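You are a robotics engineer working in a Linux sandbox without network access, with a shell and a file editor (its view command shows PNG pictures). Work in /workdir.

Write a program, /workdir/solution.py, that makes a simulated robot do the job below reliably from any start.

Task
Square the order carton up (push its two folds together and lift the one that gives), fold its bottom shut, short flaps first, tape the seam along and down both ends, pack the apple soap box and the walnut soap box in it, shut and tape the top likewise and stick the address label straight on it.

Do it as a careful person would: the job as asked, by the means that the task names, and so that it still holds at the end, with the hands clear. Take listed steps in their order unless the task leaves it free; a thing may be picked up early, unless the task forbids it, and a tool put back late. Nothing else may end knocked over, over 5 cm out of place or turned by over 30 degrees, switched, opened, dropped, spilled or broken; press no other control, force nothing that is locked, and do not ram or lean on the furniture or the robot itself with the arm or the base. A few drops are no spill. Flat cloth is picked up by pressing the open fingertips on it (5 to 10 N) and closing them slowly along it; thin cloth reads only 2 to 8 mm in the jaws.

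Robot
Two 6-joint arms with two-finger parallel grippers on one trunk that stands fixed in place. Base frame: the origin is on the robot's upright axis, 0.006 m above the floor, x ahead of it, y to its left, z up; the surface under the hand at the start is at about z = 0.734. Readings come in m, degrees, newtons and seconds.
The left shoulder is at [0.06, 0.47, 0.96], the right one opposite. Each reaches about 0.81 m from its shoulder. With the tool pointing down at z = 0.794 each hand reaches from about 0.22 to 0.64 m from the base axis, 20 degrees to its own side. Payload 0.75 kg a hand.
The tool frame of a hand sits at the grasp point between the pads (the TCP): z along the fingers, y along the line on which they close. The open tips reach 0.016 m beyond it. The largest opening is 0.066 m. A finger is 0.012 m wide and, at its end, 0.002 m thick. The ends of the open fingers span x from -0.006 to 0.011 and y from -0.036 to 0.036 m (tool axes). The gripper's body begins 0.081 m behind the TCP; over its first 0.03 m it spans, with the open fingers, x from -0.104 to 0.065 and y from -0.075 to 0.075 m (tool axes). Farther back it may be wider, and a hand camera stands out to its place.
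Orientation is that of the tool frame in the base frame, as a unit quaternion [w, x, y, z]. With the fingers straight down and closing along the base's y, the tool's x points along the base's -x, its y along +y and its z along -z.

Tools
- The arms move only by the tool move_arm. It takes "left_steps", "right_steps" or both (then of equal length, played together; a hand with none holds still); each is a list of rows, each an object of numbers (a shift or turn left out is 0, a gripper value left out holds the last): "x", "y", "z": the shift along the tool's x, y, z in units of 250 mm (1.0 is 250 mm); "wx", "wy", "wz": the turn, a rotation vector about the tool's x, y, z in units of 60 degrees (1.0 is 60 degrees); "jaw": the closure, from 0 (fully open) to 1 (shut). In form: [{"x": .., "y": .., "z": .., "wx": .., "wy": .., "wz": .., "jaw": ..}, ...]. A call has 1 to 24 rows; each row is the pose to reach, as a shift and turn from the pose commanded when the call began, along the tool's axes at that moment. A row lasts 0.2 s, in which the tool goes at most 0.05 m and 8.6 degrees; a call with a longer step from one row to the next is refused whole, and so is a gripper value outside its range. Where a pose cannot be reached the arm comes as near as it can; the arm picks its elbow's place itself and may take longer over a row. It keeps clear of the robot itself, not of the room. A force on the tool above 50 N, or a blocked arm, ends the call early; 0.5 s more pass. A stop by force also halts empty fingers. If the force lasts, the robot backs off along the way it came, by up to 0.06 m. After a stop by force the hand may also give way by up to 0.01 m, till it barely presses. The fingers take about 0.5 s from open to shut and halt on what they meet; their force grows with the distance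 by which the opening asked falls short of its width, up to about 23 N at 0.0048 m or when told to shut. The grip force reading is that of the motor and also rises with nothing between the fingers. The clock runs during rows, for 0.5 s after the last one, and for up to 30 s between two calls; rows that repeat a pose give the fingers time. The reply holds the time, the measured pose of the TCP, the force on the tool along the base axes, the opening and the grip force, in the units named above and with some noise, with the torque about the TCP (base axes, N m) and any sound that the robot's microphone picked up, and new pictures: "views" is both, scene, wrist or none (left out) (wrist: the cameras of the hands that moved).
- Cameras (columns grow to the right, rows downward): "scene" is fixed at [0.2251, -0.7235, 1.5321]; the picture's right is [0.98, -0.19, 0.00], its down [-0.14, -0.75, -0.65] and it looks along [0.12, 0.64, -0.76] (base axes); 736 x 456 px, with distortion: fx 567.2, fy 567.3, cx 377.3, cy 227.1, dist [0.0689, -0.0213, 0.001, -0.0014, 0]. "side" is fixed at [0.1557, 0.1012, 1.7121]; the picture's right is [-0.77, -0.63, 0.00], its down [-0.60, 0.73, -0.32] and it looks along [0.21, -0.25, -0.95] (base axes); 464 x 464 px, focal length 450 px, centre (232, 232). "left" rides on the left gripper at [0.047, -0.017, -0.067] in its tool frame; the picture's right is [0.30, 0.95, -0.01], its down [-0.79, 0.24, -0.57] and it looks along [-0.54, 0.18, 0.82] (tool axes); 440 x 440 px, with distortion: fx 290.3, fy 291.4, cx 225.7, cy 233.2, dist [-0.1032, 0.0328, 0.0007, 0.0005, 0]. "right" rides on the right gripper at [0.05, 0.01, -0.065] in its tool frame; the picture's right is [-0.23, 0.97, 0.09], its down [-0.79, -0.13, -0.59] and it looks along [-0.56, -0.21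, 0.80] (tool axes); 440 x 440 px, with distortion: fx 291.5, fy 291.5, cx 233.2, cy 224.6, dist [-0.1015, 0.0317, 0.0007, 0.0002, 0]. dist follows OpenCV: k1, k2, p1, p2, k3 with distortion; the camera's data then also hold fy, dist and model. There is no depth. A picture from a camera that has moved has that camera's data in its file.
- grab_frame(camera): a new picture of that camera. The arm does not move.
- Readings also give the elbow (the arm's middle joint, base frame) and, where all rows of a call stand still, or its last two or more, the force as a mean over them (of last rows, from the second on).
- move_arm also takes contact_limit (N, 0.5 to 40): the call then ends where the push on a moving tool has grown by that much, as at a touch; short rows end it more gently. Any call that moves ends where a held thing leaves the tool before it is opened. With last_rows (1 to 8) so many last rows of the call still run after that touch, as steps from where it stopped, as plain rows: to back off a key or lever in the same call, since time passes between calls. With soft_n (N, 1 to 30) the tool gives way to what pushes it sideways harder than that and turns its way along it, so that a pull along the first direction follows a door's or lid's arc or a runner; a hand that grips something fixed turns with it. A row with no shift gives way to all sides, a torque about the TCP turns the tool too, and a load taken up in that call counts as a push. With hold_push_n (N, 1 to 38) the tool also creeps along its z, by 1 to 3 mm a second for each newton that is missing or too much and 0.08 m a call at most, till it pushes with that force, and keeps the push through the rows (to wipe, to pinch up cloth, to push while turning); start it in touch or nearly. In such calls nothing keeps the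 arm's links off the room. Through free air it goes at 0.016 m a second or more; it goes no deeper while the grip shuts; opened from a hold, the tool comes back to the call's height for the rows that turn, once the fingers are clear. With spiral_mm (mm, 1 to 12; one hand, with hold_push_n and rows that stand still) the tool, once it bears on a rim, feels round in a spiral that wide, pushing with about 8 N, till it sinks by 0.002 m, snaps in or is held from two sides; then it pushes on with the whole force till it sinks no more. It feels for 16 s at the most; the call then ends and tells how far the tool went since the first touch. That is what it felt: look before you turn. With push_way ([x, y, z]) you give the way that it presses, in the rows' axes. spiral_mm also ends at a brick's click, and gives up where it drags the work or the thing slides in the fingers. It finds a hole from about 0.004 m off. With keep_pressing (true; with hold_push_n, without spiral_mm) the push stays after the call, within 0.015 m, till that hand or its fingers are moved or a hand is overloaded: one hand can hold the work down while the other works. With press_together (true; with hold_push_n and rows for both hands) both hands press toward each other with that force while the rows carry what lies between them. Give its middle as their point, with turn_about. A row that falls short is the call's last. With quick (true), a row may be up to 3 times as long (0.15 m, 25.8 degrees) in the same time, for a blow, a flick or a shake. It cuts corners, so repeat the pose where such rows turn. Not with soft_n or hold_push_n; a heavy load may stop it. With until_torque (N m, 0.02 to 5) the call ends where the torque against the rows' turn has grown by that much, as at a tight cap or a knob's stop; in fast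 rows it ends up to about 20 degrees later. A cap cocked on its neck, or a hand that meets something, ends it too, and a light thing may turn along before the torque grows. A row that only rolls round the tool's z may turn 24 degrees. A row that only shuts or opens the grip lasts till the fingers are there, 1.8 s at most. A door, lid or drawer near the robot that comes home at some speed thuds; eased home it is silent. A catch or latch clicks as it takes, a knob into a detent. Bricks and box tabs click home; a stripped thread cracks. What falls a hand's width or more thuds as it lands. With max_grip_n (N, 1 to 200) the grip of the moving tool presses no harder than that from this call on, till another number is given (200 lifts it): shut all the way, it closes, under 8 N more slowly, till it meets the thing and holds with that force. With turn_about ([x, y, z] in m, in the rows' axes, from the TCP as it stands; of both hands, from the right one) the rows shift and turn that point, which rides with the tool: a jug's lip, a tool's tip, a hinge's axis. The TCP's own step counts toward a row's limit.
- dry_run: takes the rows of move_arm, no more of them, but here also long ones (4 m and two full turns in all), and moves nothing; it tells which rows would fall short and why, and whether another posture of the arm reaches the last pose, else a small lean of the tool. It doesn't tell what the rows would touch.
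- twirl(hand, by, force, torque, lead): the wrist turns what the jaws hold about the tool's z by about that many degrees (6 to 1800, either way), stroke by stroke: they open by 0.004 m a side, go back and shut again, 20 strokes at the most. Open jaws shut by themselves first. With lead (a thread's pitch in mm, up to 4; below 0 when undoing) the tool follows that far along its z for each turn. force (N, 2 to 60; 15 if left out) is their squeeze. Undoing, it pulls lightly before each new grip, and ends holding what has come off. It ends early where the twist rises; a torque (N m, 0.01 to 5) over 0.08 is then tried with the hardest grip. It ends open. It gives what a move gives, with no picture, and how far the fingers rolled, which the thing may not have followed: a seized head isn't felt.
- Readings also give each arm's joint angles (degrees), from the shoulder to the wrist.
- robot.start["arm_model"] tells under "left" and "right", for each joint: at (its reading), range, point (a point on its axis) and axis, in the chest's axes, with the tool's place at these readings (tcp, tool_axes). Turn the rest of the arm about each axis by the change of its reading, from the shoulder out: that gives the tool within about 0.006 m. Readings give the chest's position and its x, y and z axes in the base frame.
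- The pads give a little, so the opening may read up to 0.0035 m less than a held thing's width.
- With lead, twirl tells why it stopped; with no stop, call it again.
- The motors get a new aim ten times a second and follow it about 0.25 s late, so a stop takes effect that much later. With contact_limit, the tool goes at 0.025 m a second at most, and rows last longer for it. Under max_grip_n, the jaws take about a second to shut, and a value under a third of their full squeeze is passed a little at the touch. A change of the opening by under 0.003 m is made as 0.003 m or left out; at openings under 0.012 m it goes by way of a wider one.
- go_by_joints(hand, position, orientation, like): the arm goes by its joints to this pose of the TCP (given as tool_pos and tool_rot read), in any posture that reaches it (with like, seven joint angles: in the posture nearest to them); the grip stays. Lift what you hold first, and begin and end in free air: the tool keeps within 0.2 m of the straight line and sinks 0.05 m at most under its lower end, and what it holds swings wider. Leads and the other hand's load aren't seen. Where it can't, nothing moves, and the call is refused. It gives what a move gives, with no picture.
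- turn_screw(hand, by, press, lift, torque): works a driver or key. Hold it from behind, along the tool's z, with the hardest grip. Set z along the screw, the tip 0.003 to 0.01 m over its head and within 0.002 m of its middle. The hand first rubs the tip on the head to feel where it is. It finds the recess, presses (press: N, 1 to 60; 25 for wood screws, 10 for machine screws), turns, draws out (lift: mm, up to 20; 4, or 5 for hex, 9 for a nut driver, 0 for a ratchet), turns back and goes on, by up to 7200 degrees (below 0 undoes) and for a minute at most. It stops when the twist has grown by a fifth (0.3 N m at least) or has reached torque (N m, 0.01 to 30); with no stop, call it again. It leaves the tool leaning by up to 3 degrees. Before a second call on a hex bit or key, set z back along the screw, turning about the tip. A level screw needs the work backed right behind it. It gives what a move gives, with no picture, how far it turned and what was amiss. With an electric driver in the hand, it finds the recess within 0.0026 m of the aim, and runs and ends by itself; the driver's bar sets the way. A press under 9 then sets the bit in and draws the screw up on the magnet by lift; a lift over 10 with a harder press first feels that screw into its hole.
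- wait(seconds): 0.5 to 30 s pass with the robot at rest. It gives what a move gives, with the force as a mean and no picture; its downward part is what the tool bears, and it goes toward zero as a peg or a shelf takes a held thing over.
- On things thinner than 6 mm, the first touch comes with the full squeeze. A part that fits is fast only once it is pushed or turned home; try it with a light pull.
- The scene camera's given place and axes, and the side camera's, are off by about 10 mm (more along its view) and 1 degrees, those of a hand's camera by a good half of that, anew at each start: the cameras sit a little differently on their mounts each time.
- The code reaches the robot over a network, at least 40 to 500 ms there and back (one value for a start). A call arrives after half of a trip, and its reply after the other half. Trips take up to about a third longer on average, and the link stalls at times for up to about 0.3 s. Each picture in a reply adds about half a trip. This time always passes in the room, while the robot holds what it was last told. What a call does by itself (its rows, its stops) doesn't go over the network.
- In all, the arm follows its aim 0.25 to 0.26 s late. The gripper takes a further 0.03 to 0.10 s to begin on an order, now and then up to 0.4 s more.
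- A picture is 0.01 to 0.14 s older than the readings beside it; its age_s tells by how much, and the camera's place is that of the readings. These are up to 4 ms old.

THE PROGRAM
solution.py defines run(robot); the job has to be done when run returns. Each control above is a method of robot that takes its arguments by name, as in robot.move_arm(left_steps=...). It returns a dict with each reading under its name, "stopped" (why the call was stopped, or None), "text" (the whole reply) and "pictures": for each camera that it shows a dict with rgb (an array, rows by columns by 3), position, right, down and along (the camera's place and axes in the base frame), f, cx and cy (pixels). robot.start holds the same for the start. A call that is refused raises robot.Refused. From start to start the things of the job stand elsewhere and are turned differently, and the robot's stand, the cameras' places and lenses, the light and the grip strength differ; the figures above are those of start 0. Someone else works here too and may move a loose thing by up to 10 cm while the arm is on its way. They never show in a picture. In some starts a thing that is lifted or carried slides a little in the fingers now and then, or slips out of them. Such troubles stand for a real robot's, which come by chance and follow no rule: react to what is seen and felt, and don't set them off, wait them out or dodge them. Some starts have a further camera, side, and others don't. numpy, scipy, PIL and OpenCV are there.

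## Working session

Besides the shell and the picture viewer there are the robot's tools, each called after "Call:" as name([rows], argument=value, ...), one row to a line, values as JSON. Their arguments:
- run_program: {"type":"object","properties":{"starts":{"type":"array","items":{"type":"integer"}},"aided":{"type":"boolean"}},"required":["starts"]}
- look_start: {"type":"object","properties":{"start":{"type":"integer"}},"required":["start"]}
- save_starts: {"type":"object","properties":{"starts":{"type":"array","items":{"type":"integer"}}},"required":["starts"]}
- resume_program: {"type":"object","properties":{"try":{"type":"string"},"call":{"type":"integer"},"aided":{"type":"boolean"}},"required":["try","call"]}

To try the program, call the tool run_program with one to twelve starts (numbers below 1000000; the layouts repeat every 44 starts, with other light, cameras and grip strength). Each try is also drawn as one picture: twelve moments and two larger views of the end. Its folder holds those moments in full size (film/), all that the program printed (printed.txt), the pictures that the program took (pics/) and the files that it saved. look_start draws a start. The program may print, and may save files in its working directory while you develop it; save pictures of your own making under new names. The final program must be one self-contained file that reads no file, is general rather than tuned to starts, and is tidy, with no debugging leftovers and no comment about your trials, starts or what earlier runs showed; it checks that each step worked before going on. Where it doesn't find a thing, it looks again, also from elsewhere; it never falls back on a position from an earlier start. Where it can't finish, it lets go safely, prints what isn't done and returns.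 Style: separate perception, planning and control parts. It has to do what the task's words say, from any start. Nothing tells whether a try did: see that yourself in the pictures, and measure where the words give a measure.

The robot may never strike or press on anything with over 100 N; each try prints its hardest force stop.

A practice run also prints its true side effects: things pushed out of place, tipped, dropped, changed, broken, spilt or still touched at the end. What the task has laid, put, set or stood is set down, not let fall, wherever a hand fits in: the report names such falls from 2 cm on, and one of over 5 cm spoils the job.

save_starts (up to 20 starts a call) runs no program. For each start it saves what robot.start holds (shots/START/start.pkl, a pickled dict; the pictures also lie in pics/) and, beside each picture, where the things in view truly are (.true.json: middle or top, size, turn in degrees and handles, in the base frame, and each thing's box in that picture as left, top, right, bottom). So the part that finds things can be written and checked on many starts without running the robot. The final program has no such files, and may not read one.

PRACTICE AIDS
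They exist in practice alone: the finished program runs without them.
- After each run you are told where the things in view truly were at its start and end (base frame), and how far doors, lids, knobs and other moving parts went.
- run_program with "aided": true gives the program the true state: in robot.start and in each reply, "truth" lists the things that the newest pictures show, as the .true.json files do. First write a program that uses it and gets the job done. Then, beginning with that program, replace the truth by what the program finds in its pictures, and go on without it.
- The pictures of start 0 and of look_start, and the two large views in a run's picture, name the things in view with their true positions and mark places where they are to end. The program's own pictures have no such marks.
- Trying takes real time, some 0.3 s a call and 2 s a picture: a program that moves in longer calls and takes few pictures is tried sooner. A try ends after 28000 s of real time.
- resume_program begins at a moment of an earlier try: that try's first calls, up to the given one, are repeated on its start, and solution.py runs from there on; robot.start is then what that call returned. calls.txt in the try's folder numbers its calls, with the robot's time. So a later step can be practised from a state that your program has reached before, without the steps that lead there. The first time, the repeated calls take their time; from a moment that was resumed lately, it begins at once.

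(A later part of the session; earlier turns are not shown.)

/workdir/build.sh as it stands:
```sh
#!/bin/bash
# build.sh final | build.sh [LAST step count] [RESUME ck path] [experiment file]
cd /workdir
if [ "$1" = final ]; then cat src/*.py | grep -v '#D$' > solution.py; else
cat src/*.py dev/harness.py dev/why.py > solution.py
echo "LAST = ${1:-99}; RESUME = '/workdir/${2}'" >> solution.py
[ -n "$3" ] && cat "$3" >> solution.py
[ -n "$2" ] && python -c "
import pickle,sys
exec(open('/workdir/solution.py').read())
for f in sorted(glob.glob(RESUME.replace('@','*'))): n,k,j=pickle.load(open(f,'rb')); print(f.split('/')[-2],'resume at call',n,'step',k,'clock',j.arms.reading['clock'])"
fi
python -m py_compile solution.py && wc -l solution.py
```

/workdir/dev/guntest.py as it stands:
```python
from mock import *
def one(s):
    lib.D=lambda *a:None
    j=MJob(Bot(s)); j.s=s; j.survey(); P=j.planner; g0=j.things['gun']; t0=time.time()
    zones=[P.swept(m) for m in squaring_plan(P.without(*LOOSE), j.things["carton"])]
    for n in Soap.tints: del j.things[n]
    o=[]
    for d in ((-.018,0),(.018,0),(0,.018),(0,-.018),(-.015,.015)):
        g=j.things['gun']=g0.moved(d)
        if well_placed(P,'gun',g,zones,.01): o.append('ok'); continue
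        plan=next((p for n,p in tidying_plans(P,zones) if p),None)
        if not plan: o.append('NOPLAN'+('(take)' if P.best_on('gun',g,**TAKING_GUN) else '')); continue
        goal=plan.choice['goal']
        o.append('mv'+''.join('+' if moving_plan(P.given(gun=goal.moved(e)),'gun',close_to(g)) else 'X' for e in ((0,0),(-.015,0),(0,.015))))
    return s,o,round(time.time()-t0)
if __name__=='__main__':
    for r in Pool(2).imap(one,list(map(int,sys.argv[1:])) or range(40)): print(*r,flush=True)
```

```bash
cd /workdir && cat src/70_control.py; sed -n 50,282p src/66_skills2.py
```

```text
# ======================================================================================
# Control
# ======================================================================================

ROW_NAMES, ROW_UNITS = ("x", "y", "z", "wx", "wy", "wz"), np.repeat([0.25, np.pi / 3], 3)


class Arms:
    """Moves the arms along planned paths, making up for the friction and softness of their joints."""

    stuck = ()  # hands and the postures in which their motions have failed

    def __init__(self, robot, models):
        self.robot, self.reading, self.models = robot, robot.start, models
        self.aim = {hand: self.read_pose(hand) for hand in HANDS}  # the pose last commanded
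        self.goal = {hand: self.joints(hand) for hand in HANDS}  # the posture that it should bring about
        self.gap = dict.fromkeys(HANDS, OPEN)
        self.force = dict.fromkeys(HANDS, np.zeros(3))
        self.load = dict.fromkeys(HANDS, Boxes())  # what is carried, in the tool's frame, from its heavy middle to its working end
        self.weight = dict.fromkeys(HANDS, 0.0)
        self.sense = dict.fromkeys(HANDS, np.zeros(6))  # which way each joint last moved
        self.trim = dict.fromkeys(HANDS, np.zeros((2, 6)))  # the lag beyond the model's, for either sense
        self.heard = ""

    def read_pose(self, hand):
        return pose(self.reading[hand + "_tool_pos"], Rotation.from_quat(np.roll(self.reading[hand + "_tool_rot"], -1)).as_matrix())

    def joints(self, hand):
        return np.radians(np.delete(self.reading[hand + "_joint angles"], 2))

    def opening(self, hand):
        return self.reading[hand + "_finger_gap"]

    def flipped(self, hand):
        """Is the wrist bent backward?"""
        return (self.goal[hand] + self.models[hand].offsets)[4] < 0

    def give(self, hand, q, force):
        """How far the joints give when the hand bears its load and pushes with this force."""
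        if not len(self.load[hand].half):
            return self.models[hand].give(q, force)
        middle, end = self.load[hand].T[[0, -1], :3, 3]
        return self.models[hand].give(q, self.weight[hand] * UP, middle) + self.models[hand].give(q, force, end)

    def posture(self, hand):
        """The joint readings, less what the joints give unseen under load."""
        return self.joints(hand) - FLEX * self.give(hand, self.joints(hand), self.force[hand])

    def pose(self, hand):
        """Where the tool truly is."""
        return self.models[hand].forward(self.posture(hand))

    def target(self, hand):
        """Where the tool is meant to be."""
        return self.models[hand].forward(self.goal[hand])

    def spread(self, dimensions=3):
        """How much farther apart the hands are than they are meant to be, in space or seen from above."""
        return np.subtract(*(np.linalg.norm((T("left") - T("right"))[:dimensions, 3]) for T in (self.pose, self.target)))

    def boxes(self, hand):
        return self.models[hand].boxes(self.joints(hand), self.opening(hand), load=self.load[hand])

    def free(self, hand):
        return not len(self.load[hand].half) and not self.force[hand].any()

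    def astray(self, hand):
        """Is the arm far from the posture that is meant?"""
        return effort(self.pose(hand), self.target(hand), 0.09, 25) > 1 or self.joints(hand)[4] * self.goal[hand][4] < -0.02

    def restate(self, hand):
        """Command the aim outright, if the robot will have it, so that the rows that follow count from a known pose."""
        T, like = self.aim[hand], np.insert(np.degrees(self.goal[hand]), 2, 0)
        try:
            self.reading = self.robot.go_by_joints(hand=hand, position=T[:3, 3].tolist(), like=like.tolist(),
                                                   orientation=np.roll(Rotation.from_matrix(T[:3, :3]).as_quat(), 1).tolist())
        except self.robot.Refused:
            return False
        return True

    def command(self, hand, q, force, sense):
        """The pose to command so that the arm takes the posture q while the fingertips push with the force."""
        model = self.models[hand]
        trim = (self.trim[hand] * (1 + np.outer([-1, 1], sense))).sum(0) / 2
        q = np.clip(q + (1 + FLEX) * self.give(hand, q, force) - model.lag(q, sense) - trim, *(LIMITS + [0.01, -0.01]).T)
        return Arm(hand).forward(np.maximum(q, [-9, -9, 0.36, -9, -9, -9]))

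    def follow(self, tracks, **options):
        """Play a track of (posture, opening, force) for each of the given hands."""
        hands, rows = list(tracks), []
        last = [(self.aim[hand], self.goal[hand], self.sense[hand]) for hand in hands]
        for states in zip(*tracks.values()):
            senses = [np.clip(sense + (q - goal) / 0.003, -1, 1) for (q, _, _), (_, goal, sense) in zip(states, last)]
            aims = np.array([self.command(hand, q, force, sense) for hand, (q, _, force), sense in zip(hands, states, senses)])
            rows.append((aims, states, senses))
            last = [(aim, q, sense) for aim, (q, _, _), sense in zip(aims, states, senses)]
        while rows:
            before = [np.array([self.aim[hand] for hand in hands])] + [row[0] for row in rows]
            rows = [(aims, *row[1:]) for start, row in zip(before, rows) for aims in steps(start, row[0], 0.049, 8.5)]
            rows = rows[self.send(hands, rows[:24], **options):]

    def send(self, hands, rows, **call):
        """One call of move_arm; gives how many of the rows were played."""
        for k, hand in enumerate(hands):
            moves = twist(inverse(self.aim[hand]) @ np.array([aims[k] for aims, _, _ in rows])) / ROW_UNITS
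            call[hand + "_steps"] = [dict(zip(ROW_NAMES, move), jaw=float(np.clip(1 - states[k][1] / OPEN, 0, 1)))
                                     for move, (_, states, _) in zip(moves.tolist(), rows)]
        self.reading = self.robot.move_arm(**call)
        self.heard += str(self.reading.get("heard"))
        stopped, cut_short = self.reading["stopped"], re.search(r"(?:stopped in|the arm can:) row (\d+)", self.reading["text"])
        played = min(max(int(cut_short.group(1)), 1), len(rows)) if cut_short else len(rows)
        for hand, aim, state, sense in zip(hands, *rows[played - 1]):
            self.aim[hand], self.sense[hand] = self.read_pose(hand) if stopped else aim, sense
            self.goal[hand], self.gap[hand], self.force[hand] = state
        if stopped:
            trouble = stopped if "left the tool" not in stopped or any(len(self.load[hand].half) for hand in hands) else None
        elif cut_short:  # where the wrist is straight, rows can get stuck, but the joints can go on
            D("! short", [self.goal[hand][4] for hand in hands])  #D
            passed = any(abs(self.goal[hand][4]) < 0.3 for hand in hands) and all(self.restate(hand) for hand in hands)
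            trouble = None if passed else "a pose is out of reach"
        else:
            trouble = "an arm is not where it should be" if any(self.astray(hand) for hand in hands) else None
        if trouble:
            for hand in hands:
                self.stuck += ((hand, self.joints(hand)),) * ("left the tool" not in trouble)
                self.aim[hand], self.goal[hand], self.force[hand] = self.read_pose(hand), self.joints(hand), np.zeros(3)
            raise Trouble(trouble)
        return played - bool(stopped)

    def travel(self, hand, path, gap, speeds):
        """Go along a path in joint space, each stretch at its share of the full speed, starting and ending softly."""
        T = Arm(hand).forward(path)
        work = np.maximum(effort(T[:-1], T[1:], 0.044, 7.7), np.degrees(abs(np.diff(path, axis=0))).max(1) / 12) / speeds
        count = int(work.sum()) + 3
        pace = np.minimum(np.minimum(np.arange(count) + 1, count - np.arange(count)), 3)
        marks = np.cumsum(pace) / pace.sum() * work.sum()
        rows = np.transpose([np.interp(marks, np.r_[0, np.cumsum(work)], joint) for joint in path.T])
        self.trim[hand] = self.trim[hand] * (count < 5)
        gaps = np.where(joint_distance(rows, path[-1]) <= joint_distance(rows, path[0]) + 0.01, gap, self.gap[hand])
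        self.follow({hand: [(q, opening, np.zeros(3)) for q, opening in zip(rows, gaps)]})

    def play(self, motion, *phases, back=False):
        """Play a motion, or some phases of it, from where the hands are."""
        tracks = {hand: [] for hand in motion.hands}
        T, force, gap = (np.array([now(hand) for hand in motion.hands]) for now in (self.target, self.force.get, self.gap.get))
        for key in motion.keys[::-1 if back else 1]:
            if key.phase in phases or not phases:
                way = steps(T, key.T, key.step, key.turn, key.rows)
                for part, poses in zip(np.arange(1, len(way) + 1) / len(way), way):
                    for hand, at, push, opening in zip(motion.hands, poses, force + part * (key.force - force),
                                                       gap + part * (key.gap - gap)):
                        q = self.models[hand].backward(at, self.flipped(hand))
                        if headroom(q) < -3:
                            raise Trouble(f"the {hand} arm doesn't reach")
                        tracks[hand].append((q, opening, push))
                T, force, gap = key.T, key.force, key.gap
        self.follow(tracks)

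    def here(self, hands, **how):
        """A motion that begins where the hands are."""
        hands = (hands,) if isinstance(hands, str) else hands
        return Motion(hands, *([now(hand) for hand in hands] for now in (self.target, self.gap.get)),
                      force=[self.force[hand] for hand in hands], **how)

    def true_up(self, hands, tolerance=0.0012):
        """In free air: correct the command till the joints read as they should."""
        for _ in range(3):
            astray = [hand for hand in hands if effort(self.pose(hand), self.target(hand), tolerance, 1) > 1]
            for hand in astray:
                off, sense = np.clip(self.posture(hand) - self.goal[hand], -0.07, 0.07), self.sense[hand]
                self.trim[hand] = self.trim[hand] + off * np.clip(1 + 0.6 * np.outer([-1, 1], sense), 0, 1)
                self.sense[hand] = np.where(abs(off) > 0.002, -np.sign(off), sense)
            if astray:
                self.follow({hand: [(self.goal[hand], self.gap[hand], self.force[hand])] for hand in astray})

    def catch_up(self, hands):
        """Aim as much farther on as the table's drag has held the hands back."""
        wanted = np.array([self.target(hand) for hand in hands])
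        for _ in range(2):
            self.play(self.here(hands).by((wanted - [self.pose(hand) for hand in hands])[:, :3, 3] * [1, 1, 0], step=0.008))

    def start(self, motion):
        """From close by, come exactly to where a motion begins."""
        self.play(Motion(motion.hands, motion.keys[0].T, motion.keys[0].gap))
        self.true_up(motion.hands)

    def grip(self, hand, force=200):
        self.follow({hand: [(self.goal[hand], 0.0, self.force[hand])] * 6}, max_grip_n=force)

    def carry(self, hand, load, weight):
        self.load[hand], self.weight[hand] = load, weight

    def release(self, hand, gap=OPEN):
        self.load[hand] = Boxes()
        self.follow({hand: [(self.goal[hand], gap, self.force[hand])] * 3}, max_grip_n=200)

    def wait(self, seconds):
        self.reading = self.robot.wait(seconds=seconds)
    """Two fingertips push a thing from a spot at its side, as far as way goes. Phases: down; push; off."""
    out = -unit(way)
    touch = tool_at(apply(thing.T, spot), rotation(UP, swing) @ axes(leaning(out, lean), roll * np.cross(UP, out)))
    motion = Motion(hand, shifted(touch, 0.03 * UP + room * out), gap, thing.solids(), cost=0.005 * abs(swing)).by(-0.03 * UP).then()
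    return motion.to(touch, step=0.008).by(way, step=0.008, carry=True).then().by(room * out, step=0.01).by(0.04 * UP)


def pushing(soap, goal, **how):
    """Shut fingertips shove a soap box along one of its own axes."""
    way = goal.place - soap.place
    spot = 0.018 * UP - unit(way) @ soap.T[:3, :3] * (np.array(soap.size) / 2 + 0.006)
    return shoving(soap, spot=spot, way=way, gap=0, room=0.007, **how)


SHOVING = dict(make=shoving, lean=(35, 45, 55), roll=(1, -1))
PUSHING = dict(make=pushing, hand=HANDS, lean=(15, 35, 55), roll=(1, -1), swing=(0, 45, -45, 90, -90, 135, -135))


def folding(carton, styles, flaps, hard=1.0):
    """A hand lays its outer pad on a flap and folds it in. The other one does the same with the opposite flap, or else
    backs that wall up with its shut fingers.

    The short flaps are pressed far into the carton, so that they spring back to level. A hand's style is its roll, and
    its lean outward and along the crease. Phases: down; begin to fold; fold; ease off.
    """
    short, gap = flaps[0] in SHORT, 0.034
    backing, steadying = (0.012, 0.08) if carton.flaps[flaps[0] - 2] < 10 else (-0.018, 0.35)  # the lower it is backed, the sooner it tips

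    def key(angle, part=1.0, clear=0.0, above=0.0):
        T, forces, gaps = [], [], []
        bend = max(angle, min(*carton.flaps[list(flaps)], 85))
        lever = np.interp(bend, (100, 140), (0.05, 0.037)) if short else 0.056
        for hand, (roll, lean, sideways) in styles.items():
            wall = wall_for(hand, carton, SHORT if short else LONG)
            crease, inward, _, hinge = carton.hinges()[wall, :3].T
            onto, along = cos(bend) * inward - sin(bend) * UP, sin(bend) * inward + cos(bend) * UP
            force = part * (0.2 if short else 0.39) / lever * (hard * onto - steadying * cos(bend) * along * (len(flaps) == 1))
            if wall in flaps:
                spot, lean = hinge + lever * along - (0.003 + clear) * onto, np.interp(bend, (100, 140), (lean, 2))
            else:
                spot, force = hinge + backing * UP - (0.006 + clear) * inward, max(force @ inward, 0) * inward
            tilted = rotation(np.cross(UP, crease) * np.sign(crease @ Y) * -Arm(hand).sign, sideways)
            R = tilted @ axes(leaning(-inward, lean), roll * inward)
            gaps.append(gap * (wall in flaps))
            T.append(tool_at(spot + above * UP, R, -roll * gaps[-1] / 2))
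            forces.append(force)
        return dict(T=T, force=forces, gap=gaps, work=carton.folded(flaps, bend).solids())

    motion = Motion(styles, **key(0, 0, 0.012, 0.05), cost=sum(0.01 * (lean + abs(sideways)) for _, lean, sideways in styles.values()))
    motion.to(**key(0, 0, 0.012), step=0.012).then().to(**key(0, 0), rows=3).to(**key(10), rows=5).to(**key(25), rows=3).then()
    for angle in range(30, 101 if short else 91, 10):
        motion.to(**key(angle), rows=2)
    if short:
        gap = 0.016
        for angle in (110, 125, 140, 152):
            motion.to(**key(angle), rows=3)
    motion.then()
    for angle, part in ((135, 0.6), (115, 0.3), (90, 0)) if short else ((70, 0.4), (52, 0)):
        motion.to(**key(angle, part), rows=3)
    return motion.to(**key(angle, 0, 0.008)).by(0.055 * UP)


FOLDING = {SHORT: dict(make=folding, flaps=[SHORT], styles=list(product((1, -1), (20, 28), (0, -8, 8)))),
           **{(flap,): dict(make=folding, flaps=[(flap,)], styles=list(product((1, -1), (15, 30, 40), (0, 15, 30, 40))))
              for flap in range(4)}}


def seam_of(carton):
    """The middle of the shut carton's top, and the way along its seam to the left."""
    return carton.middle[:3, 3] + (HEIGHT + CARD) / 2 * UP, carton.T[:3, 0] * np.sign(carton.T[1, 0])


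def holding(carton, along, aside, lean, swing, roll):
    """The left fingertips press the carton's top down: astride the seam, or aside from it. Phases: on; off."""
    top, ahead = seam_of(carton)
    out = rotation(UP, -swing) @ ahead
    touch = tool_at(top + along * ahead + aside * np.cross(ahead, UP) + 0.007 * UP, axes(leaning(out, lean), roll * np.cross(out, UP)))
    motion = Motion("left", shifted(touch, (0.03 if aside else 0.075) * UP), 0.034 if aside else OPEN, carton.folded().solids(),
                    cost=0.005 * lean)
    for angle in () if aside else (48, 60, 75):
        motion.to(shifted(touch, 0.058 * cos(angle) * UP), 2 * (WIDTH / 2 - 0.058 * sin(angle)), -10 * UP * (angle > 50), step=0.008,
                  rows=3)
    motion.to(touch, 0.034, step=0.008).to(force=-17 * UP, rows=4).then()
    return motion.to(force=0, rows=3).by(0.04 * UP, step=0.012)


HOLDING_ASTRIDE = dict(make=holding, along=[0.065], aside=[0], lean=(25, 37), swing=[0], roll=(1, -1))
HOLDING_ASIDE = dict(make=holding, along=(0, 0.03, 0.06), aside=[0.06], lean=(30, 40), swing=(70, 90, 110), roll=(1, -1))


def taking(thing, hand, grip, height, turn=0, cost=0.0):
    """The jaws may stand turned a little against the thing, which then gives way. Phases: down to it; up."""
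    grasp = thing.T @ grip
    twisted = about(grasp[:3, 3], UP, turn)
    motion = Motion(hand, shifted(twisted @ grasp, min(height, 0.07) * UP), thing.gap, thing.solids()[:3], cost=cost + 0.05 * abs(turn))
    motion.grip, motion.breadth = grip, thing.breadth
    return motion.to(twisted @ grasp, step=0.012).then().by(height * UP, gap=0, step=0.008, carry=True)


def laying(thing, hand, grip):
    """Phases: down onto the table; up without it."""
    grasp = thing.T @ grip
    motion = Motion(hand, shifted(grasp, 0.05 * UP), 0, cost=thing.cost)
    motion.load[hand] = thing.solids().at(inverse(grasp)).grown(-0.008)
    return motion.to(shifted(grasp, 0.015 * UP), step=0.012).to(grasp, step=0.004).then().by(0.06 * UP, gap=thing.gap, step=0.012)


def taking_gun(gun, lean, turn):
    return taking(gun, "right", HeldGun(lean).grip, 0.1, turn, 0.2 * abs(lean - 42))


def taping(carton, held, first, last, pull=1.2, firm=5.5):
    """The roller starts on one end wall, goes up it, along the seam and down the other end wall, where the tape is cut.

    The handle's slope (from level and ahead) goes from first to last; pull is the force that unwinds the tape, and firm
    presses it on. The roller is led round the edges at a distance, so as not to catch on them, and is pressed on again
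    close behind them, since a long free span of tape snaps.
    Phases: onto the wall and a little way up; over the edge; along a part of the seam; on and over the edge; down; cut; off.
    """
    (top, ahead), end, grip, solids = seam_of(carton), LENGTH / 2 + CARD, held.grip, carton.folded().solids()
    depth = 0.046 if carton.below else 0.054  # the top's tape stops short of the bottom's

    def key(along, down, facing, slope, press=0.0, drag=pull, clear=0.0):
        def direction(degrees):
            return cos(degrees) * ahead + sin(degrees) * UP

        R = axes(np.cross(UP, ahead), direction(slope + 90))
        gun = pose(top + along * ahead - down * UP + (0.0125 + clear) * direction(facing) - R @ Gun.roller, R)
        return dict(T=gun @ grip, force=drag * direction(facing - 90) - press * direction(facing), work=solids)

    motion = Motion("right", gap=0, **key(-end, depth, 180, first, 0, 0, 0.03), cost=0.1 * (abs(first - 90) + abs(last - 28)))
    motion.load["right"] = held.solids()
    motion.to(**key(-end, depth, 180, first, 0, 0), step=0.008).to(**key(-end, depth, 180, first, firm, 0), rows=6).to(rows=2)
    motion.to(**key(-end, depth - 0.014, 180, first, firm), rows=4).then()
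    motion.to(**key(-end, 0.014, 180, first, firm), step=0.006).to(**key(-end, 0.003, 180, first, 1.5), rows=6)
    motion.to(**key(-end, -0.008, 180, first), rows=4).to(**key(-end, -0.008, 120, first), rows=3)
    motion.to(**key(0.005 - end, -0.007, 90, first), rows=3).to(**key(0.014 - end, -0.005, 90, first), rows=4).then()
    motion.to(**key(0.015 - end, 0, 90, first), rows=2).to(**key(0.016 - end, 0, 90, first, firm), rows=5)
    motion.to(**key(-0.02, 0, 90, 85, firm + 1), step=0.008).then()
    for part in np.arange(1, 9) / 8:
        motion.to(**key(-0.02 + part * (end + 0.005), 0, 90, 85 + part * (last - 85), firm + 0.8 - part), rows=3)
    motion.to(**key(end, 0, 90, last, 2), rows=5).to(**key(end + 0.004, -0.003, 70, last), rows=4)
    motion.to(**key(end + 0.014, -0.006, 0, last), rows=5).to(**key(end + 0.014, 0.008, 0, last), rows=5).then()
    motion.to(**key(end + 0.012, 0.008, 0, last)).to(**key(end, 0.008, 0, last, 0.5), rows=4)
    motion.to(**key(end, 0.009, 0, last, firm), rows=6).to(**key(end, depth, 0, last, firm), step=0.006).then()
    for slope in (35, 42, 49, 56):
        motion.to(**key(end, depth, 0, slope, 4.5, 0), turn=2)
    return motion.then().to(**key(end, depth, 0, 56, 0, 0, 0.022), step=0.005).by(0.06 * UP)


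TAKING_GUN = dict(make=taking_gun, lean=(42, 35), turn=(0, 7, -7))
TAPING = dict(make=taping, first=(90, 84), last=(28, 34))
PACKING_GRIP = pose((-0.024, 0, 0.027), axes(leaning(X, 12), -Y))  # high and near one end, so that the hand has room in the carton
PACKING_LOAD = Soap(0, 0, 0, 0).solids().at(inverse(PACKING_GRIP))


def taking_soap(soap, end):
    return taking(soap, "left", pose(R=rotation(UP, end)) @ PACKING_GRIP, 0.05)


def packing(carton, hand, slot, side, tilt, entry):
    """The hand leans across the carton and sets the soap down beside its middle. Phases: down; out."""
    ahead = seam_of(carton)[1]
    across = np.cross(UP, ahead)

    def key(tilt, above):
        T = pose(R=rotation(across, tilt) @ axes(leaning(side * across, 30), side * np.cross(across, UP)))
        soap = PACKING_LOAD.at(T)
        low = np.r_[soap.T[0, :2, 3], soap.corners()[..., 2].min()]
        return shifted(T, carton.place + 0.031 * slot * ahead - 0.021 * side * across + (1.3 * CARD + above) * UP - low)

    way = [key(entry * -Arm(hand).sign, HEIGHT + FLAP + 0.015), key(-tilt * slot, 0.085), key(-tilt * slot, 0)]
    motion = Motion(hand, way[0], 0, cost=0.04 * tilt + 0.005 * entry)
    motion.load[hand] = PACKING_LOAD.grown(-0.01)
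    motion.around = carton.folded(angle=0).solids().grown(-0.002)  # flaps that lean in a little give way
    motion.to(way[1], step=0.012, turn=4).to(way[2], step=0.007).then()
    return motion.to(way[1], OPEN, step=0.01).to(way[0], step=0.015)


TAKING_SOAP = dict(make=taking_soap, end=(0, 180))
PACKING = dict(make=packing, side=(1, -1), tilt=(6, 14), entry=(0, 15, 30))


PINCH = 0.014  # how much of the label's length is between the fingers
SAG = 12  # by how many degrees it hangs down from them


def label_grip(swing, roll):
    """The tool's pose on the label, in a frame at the pinched end whose y runs along the label and whose z is its face."""
    return tool_at((0.03 * sin(swing), PINCH - 0.004 * abs(sin(swing)), 0), axes(heading(90 + swing), roll * UP))


def taking_label(feeder, hand, bend, swing, roll):
    """The fingers come round the label's free end, which they bend up as they shut. Phases: in; up."""
    front = pose((0, Feeder.label_front, Feeder.top + 0.001))
    pinch = feeder.T @ about(apply(front, (PINCH + 0.002) * Y), X, -bend) @ front @ label_grip(swing, roll)
    motion = Motion(hand, shifted(pinch, -0.025 * feeder.T[:3, 1]), 0.04, feeder.solids()[:1], cost=0.03 * bend + 0.01 * abs(swing))
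    motion.to(pinch, step=0.006).then().by(0.03 * UP + 0.006 * feeder.T[:3, 1], gap=0, step=0.005)
    return motion.by(0.035 * UP + 0.018 * feeder.T[:3, 1], step=0.005).by(0.05 * UP, step=0.008)


def laying_label(carton, hand, grip, way, bend):
    """The label's free end comes down first, and the rest is lowered after it. The fingers are drawn off level, since
    a pull upward would peel it off again. Phases: down; fingers off."""
    top, ahead = seam_of(carton)

    def key(height):
        span = np.sqrt(Label.length ** 2 - min(1.1 * height, Label.length * sin(bend + SAG)) ** 2)
        return pose(top - way * ahead * (span - Label.length / 2) + height * UP, axes(UP, way * ahead) @ rotation(X, -bend)) @ grip

    motion = Motion(hand, key(0.125), 0, carton.solids(), cost=0.02 * abs(bend - 40))
    for height in (0.085, 0.07, 0.055, 0.04, 0.028):
        motion.to(key(height), step=0.005)
    motion.then().by(0.004 * UP, gap=0.016, rows=4)
    return motion.by(-0.04 * way * ahead, step=0.004).by(0.07 * UP)


def pressing(carton, hand, spots, lean, toward, roll):
    """The fingertips dab the top to either side of the seam, at spots (along it, apart). Phases: all but lifting off; off."""
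    top, ahead = seam_of(carton)
    R = axes(leaning(toward * ahead, lean), roll * np.cross(ahead, UP))
    motion = Motion(hand, tool_at(top + spots[0][0] * ahead + 0.05 * UP, R), spots[0][1], carton.solids(), cost=0.03 * abs(lean - 22))
    for k, (along, gap) in enumerate(spots):
        motion.to(tool_at(top + along * ahead + 0.012 * UP, R), gap, step=0.012).by(-0.01 * UP, rows=2).to(force=-7 * UP, rows=3).to(rows=2)
        if k == len(spots) - 1:
            motion.then()
        motion.by(0.008 * UP, force=0, rows=3)
    return motion.by(0.04 * UP)


TAKING_LABEL = dict(make=taking_label, hand=["left"], bend=(20, 27, 35, 50), swing=(-50, -25, 0, 25), roll=(1, -1))
LAYING_LABEL = dict(make=laying_label, hand=["left"], way=(1, -1), bend=(30, 40, 50))
PRESSING = dict(make=pressing, lean=(5, 22, 32), toward=(1, -1), roll=(1, -1))
```

```bash
cd /workdir && ./build.sh final && (python -m pyflakes solution.py 2>&1 | head -5); awk 'length>140' solution.py | wc -l; grep -nE '\b(D|CMP|ST|TR|CK|DRAW|WHYST|PX|STEP|traceback|pickle|open|os)\b[.(\[]' solution.py; grep -n "print(" solution.py; md5sum solution.py; cp solution.py dev/final_139.py; df -h /workdir | tail -1; free -m | head -2
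```

```text
2813 solution.py
python3.13: No module named pyflakes
0
588:        """The carton standing here, square and with all flaps open."""
2804:            print("Trouble:", trouble)
2811:            print("Not done:", "; ".join(words for words, _ in job.steps()[k:]))
2813:    print("The carton is packed, taped and labelled.")
05d0263a322a2496daac5c18129a09a3  solution.py
/dev/vda        252G   34G   48G  42% /
               total        used        free      shared  buff/cache   available
Mem:            3984         449        3254          13         577        3535
```

```bash
cd /workdir && md5sum solution.py dev/final_139.py && ls -d runs/13[6-9]* runs/14* 2>/dev/null; pgrep -af python | head; python - <<'EOF'
import ast,builtins,symtable
src=open('/workdir/solution.py').read(); top=symtable.symtable(src,'s','exec'); defined={s.get_name() for s in top.get_symbols() if s.is_assigned() or s.is_imported() or s.is_namespace()}
used=set()
def walk(t):
    for s in t.get_symbols():
        if s.is_referenced() and (s.is_global() or t is top): used.add(s.get_name())
    for c in t.get_children(): walk(c)
walk(top)
print('undefined',used-defined-set(dir(builtins))); print('unused',defined-used)
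T=ast.parse(src); attrs={n.attr for n in ast.walk(T) if isinstance(n,ast.Attribute)}
print('unused methods',[f.name for c in T.body if isinstance(c,ast.ClassDef) for f in c.body if isinstance(f,ast.FunctionDef) and f.name not in attrs and not f.name.startswith('__')])
EOF
```

```text
05d0263a322a2496daac5c18129a09a3  solution.py
05d0263a322a2496daac5c18129a09a3  dev/final_139.py
runs/136_start2204
runs/137_start2204
runs/138_start2204
undefined set()
unused {'run'}
unused methods []
```

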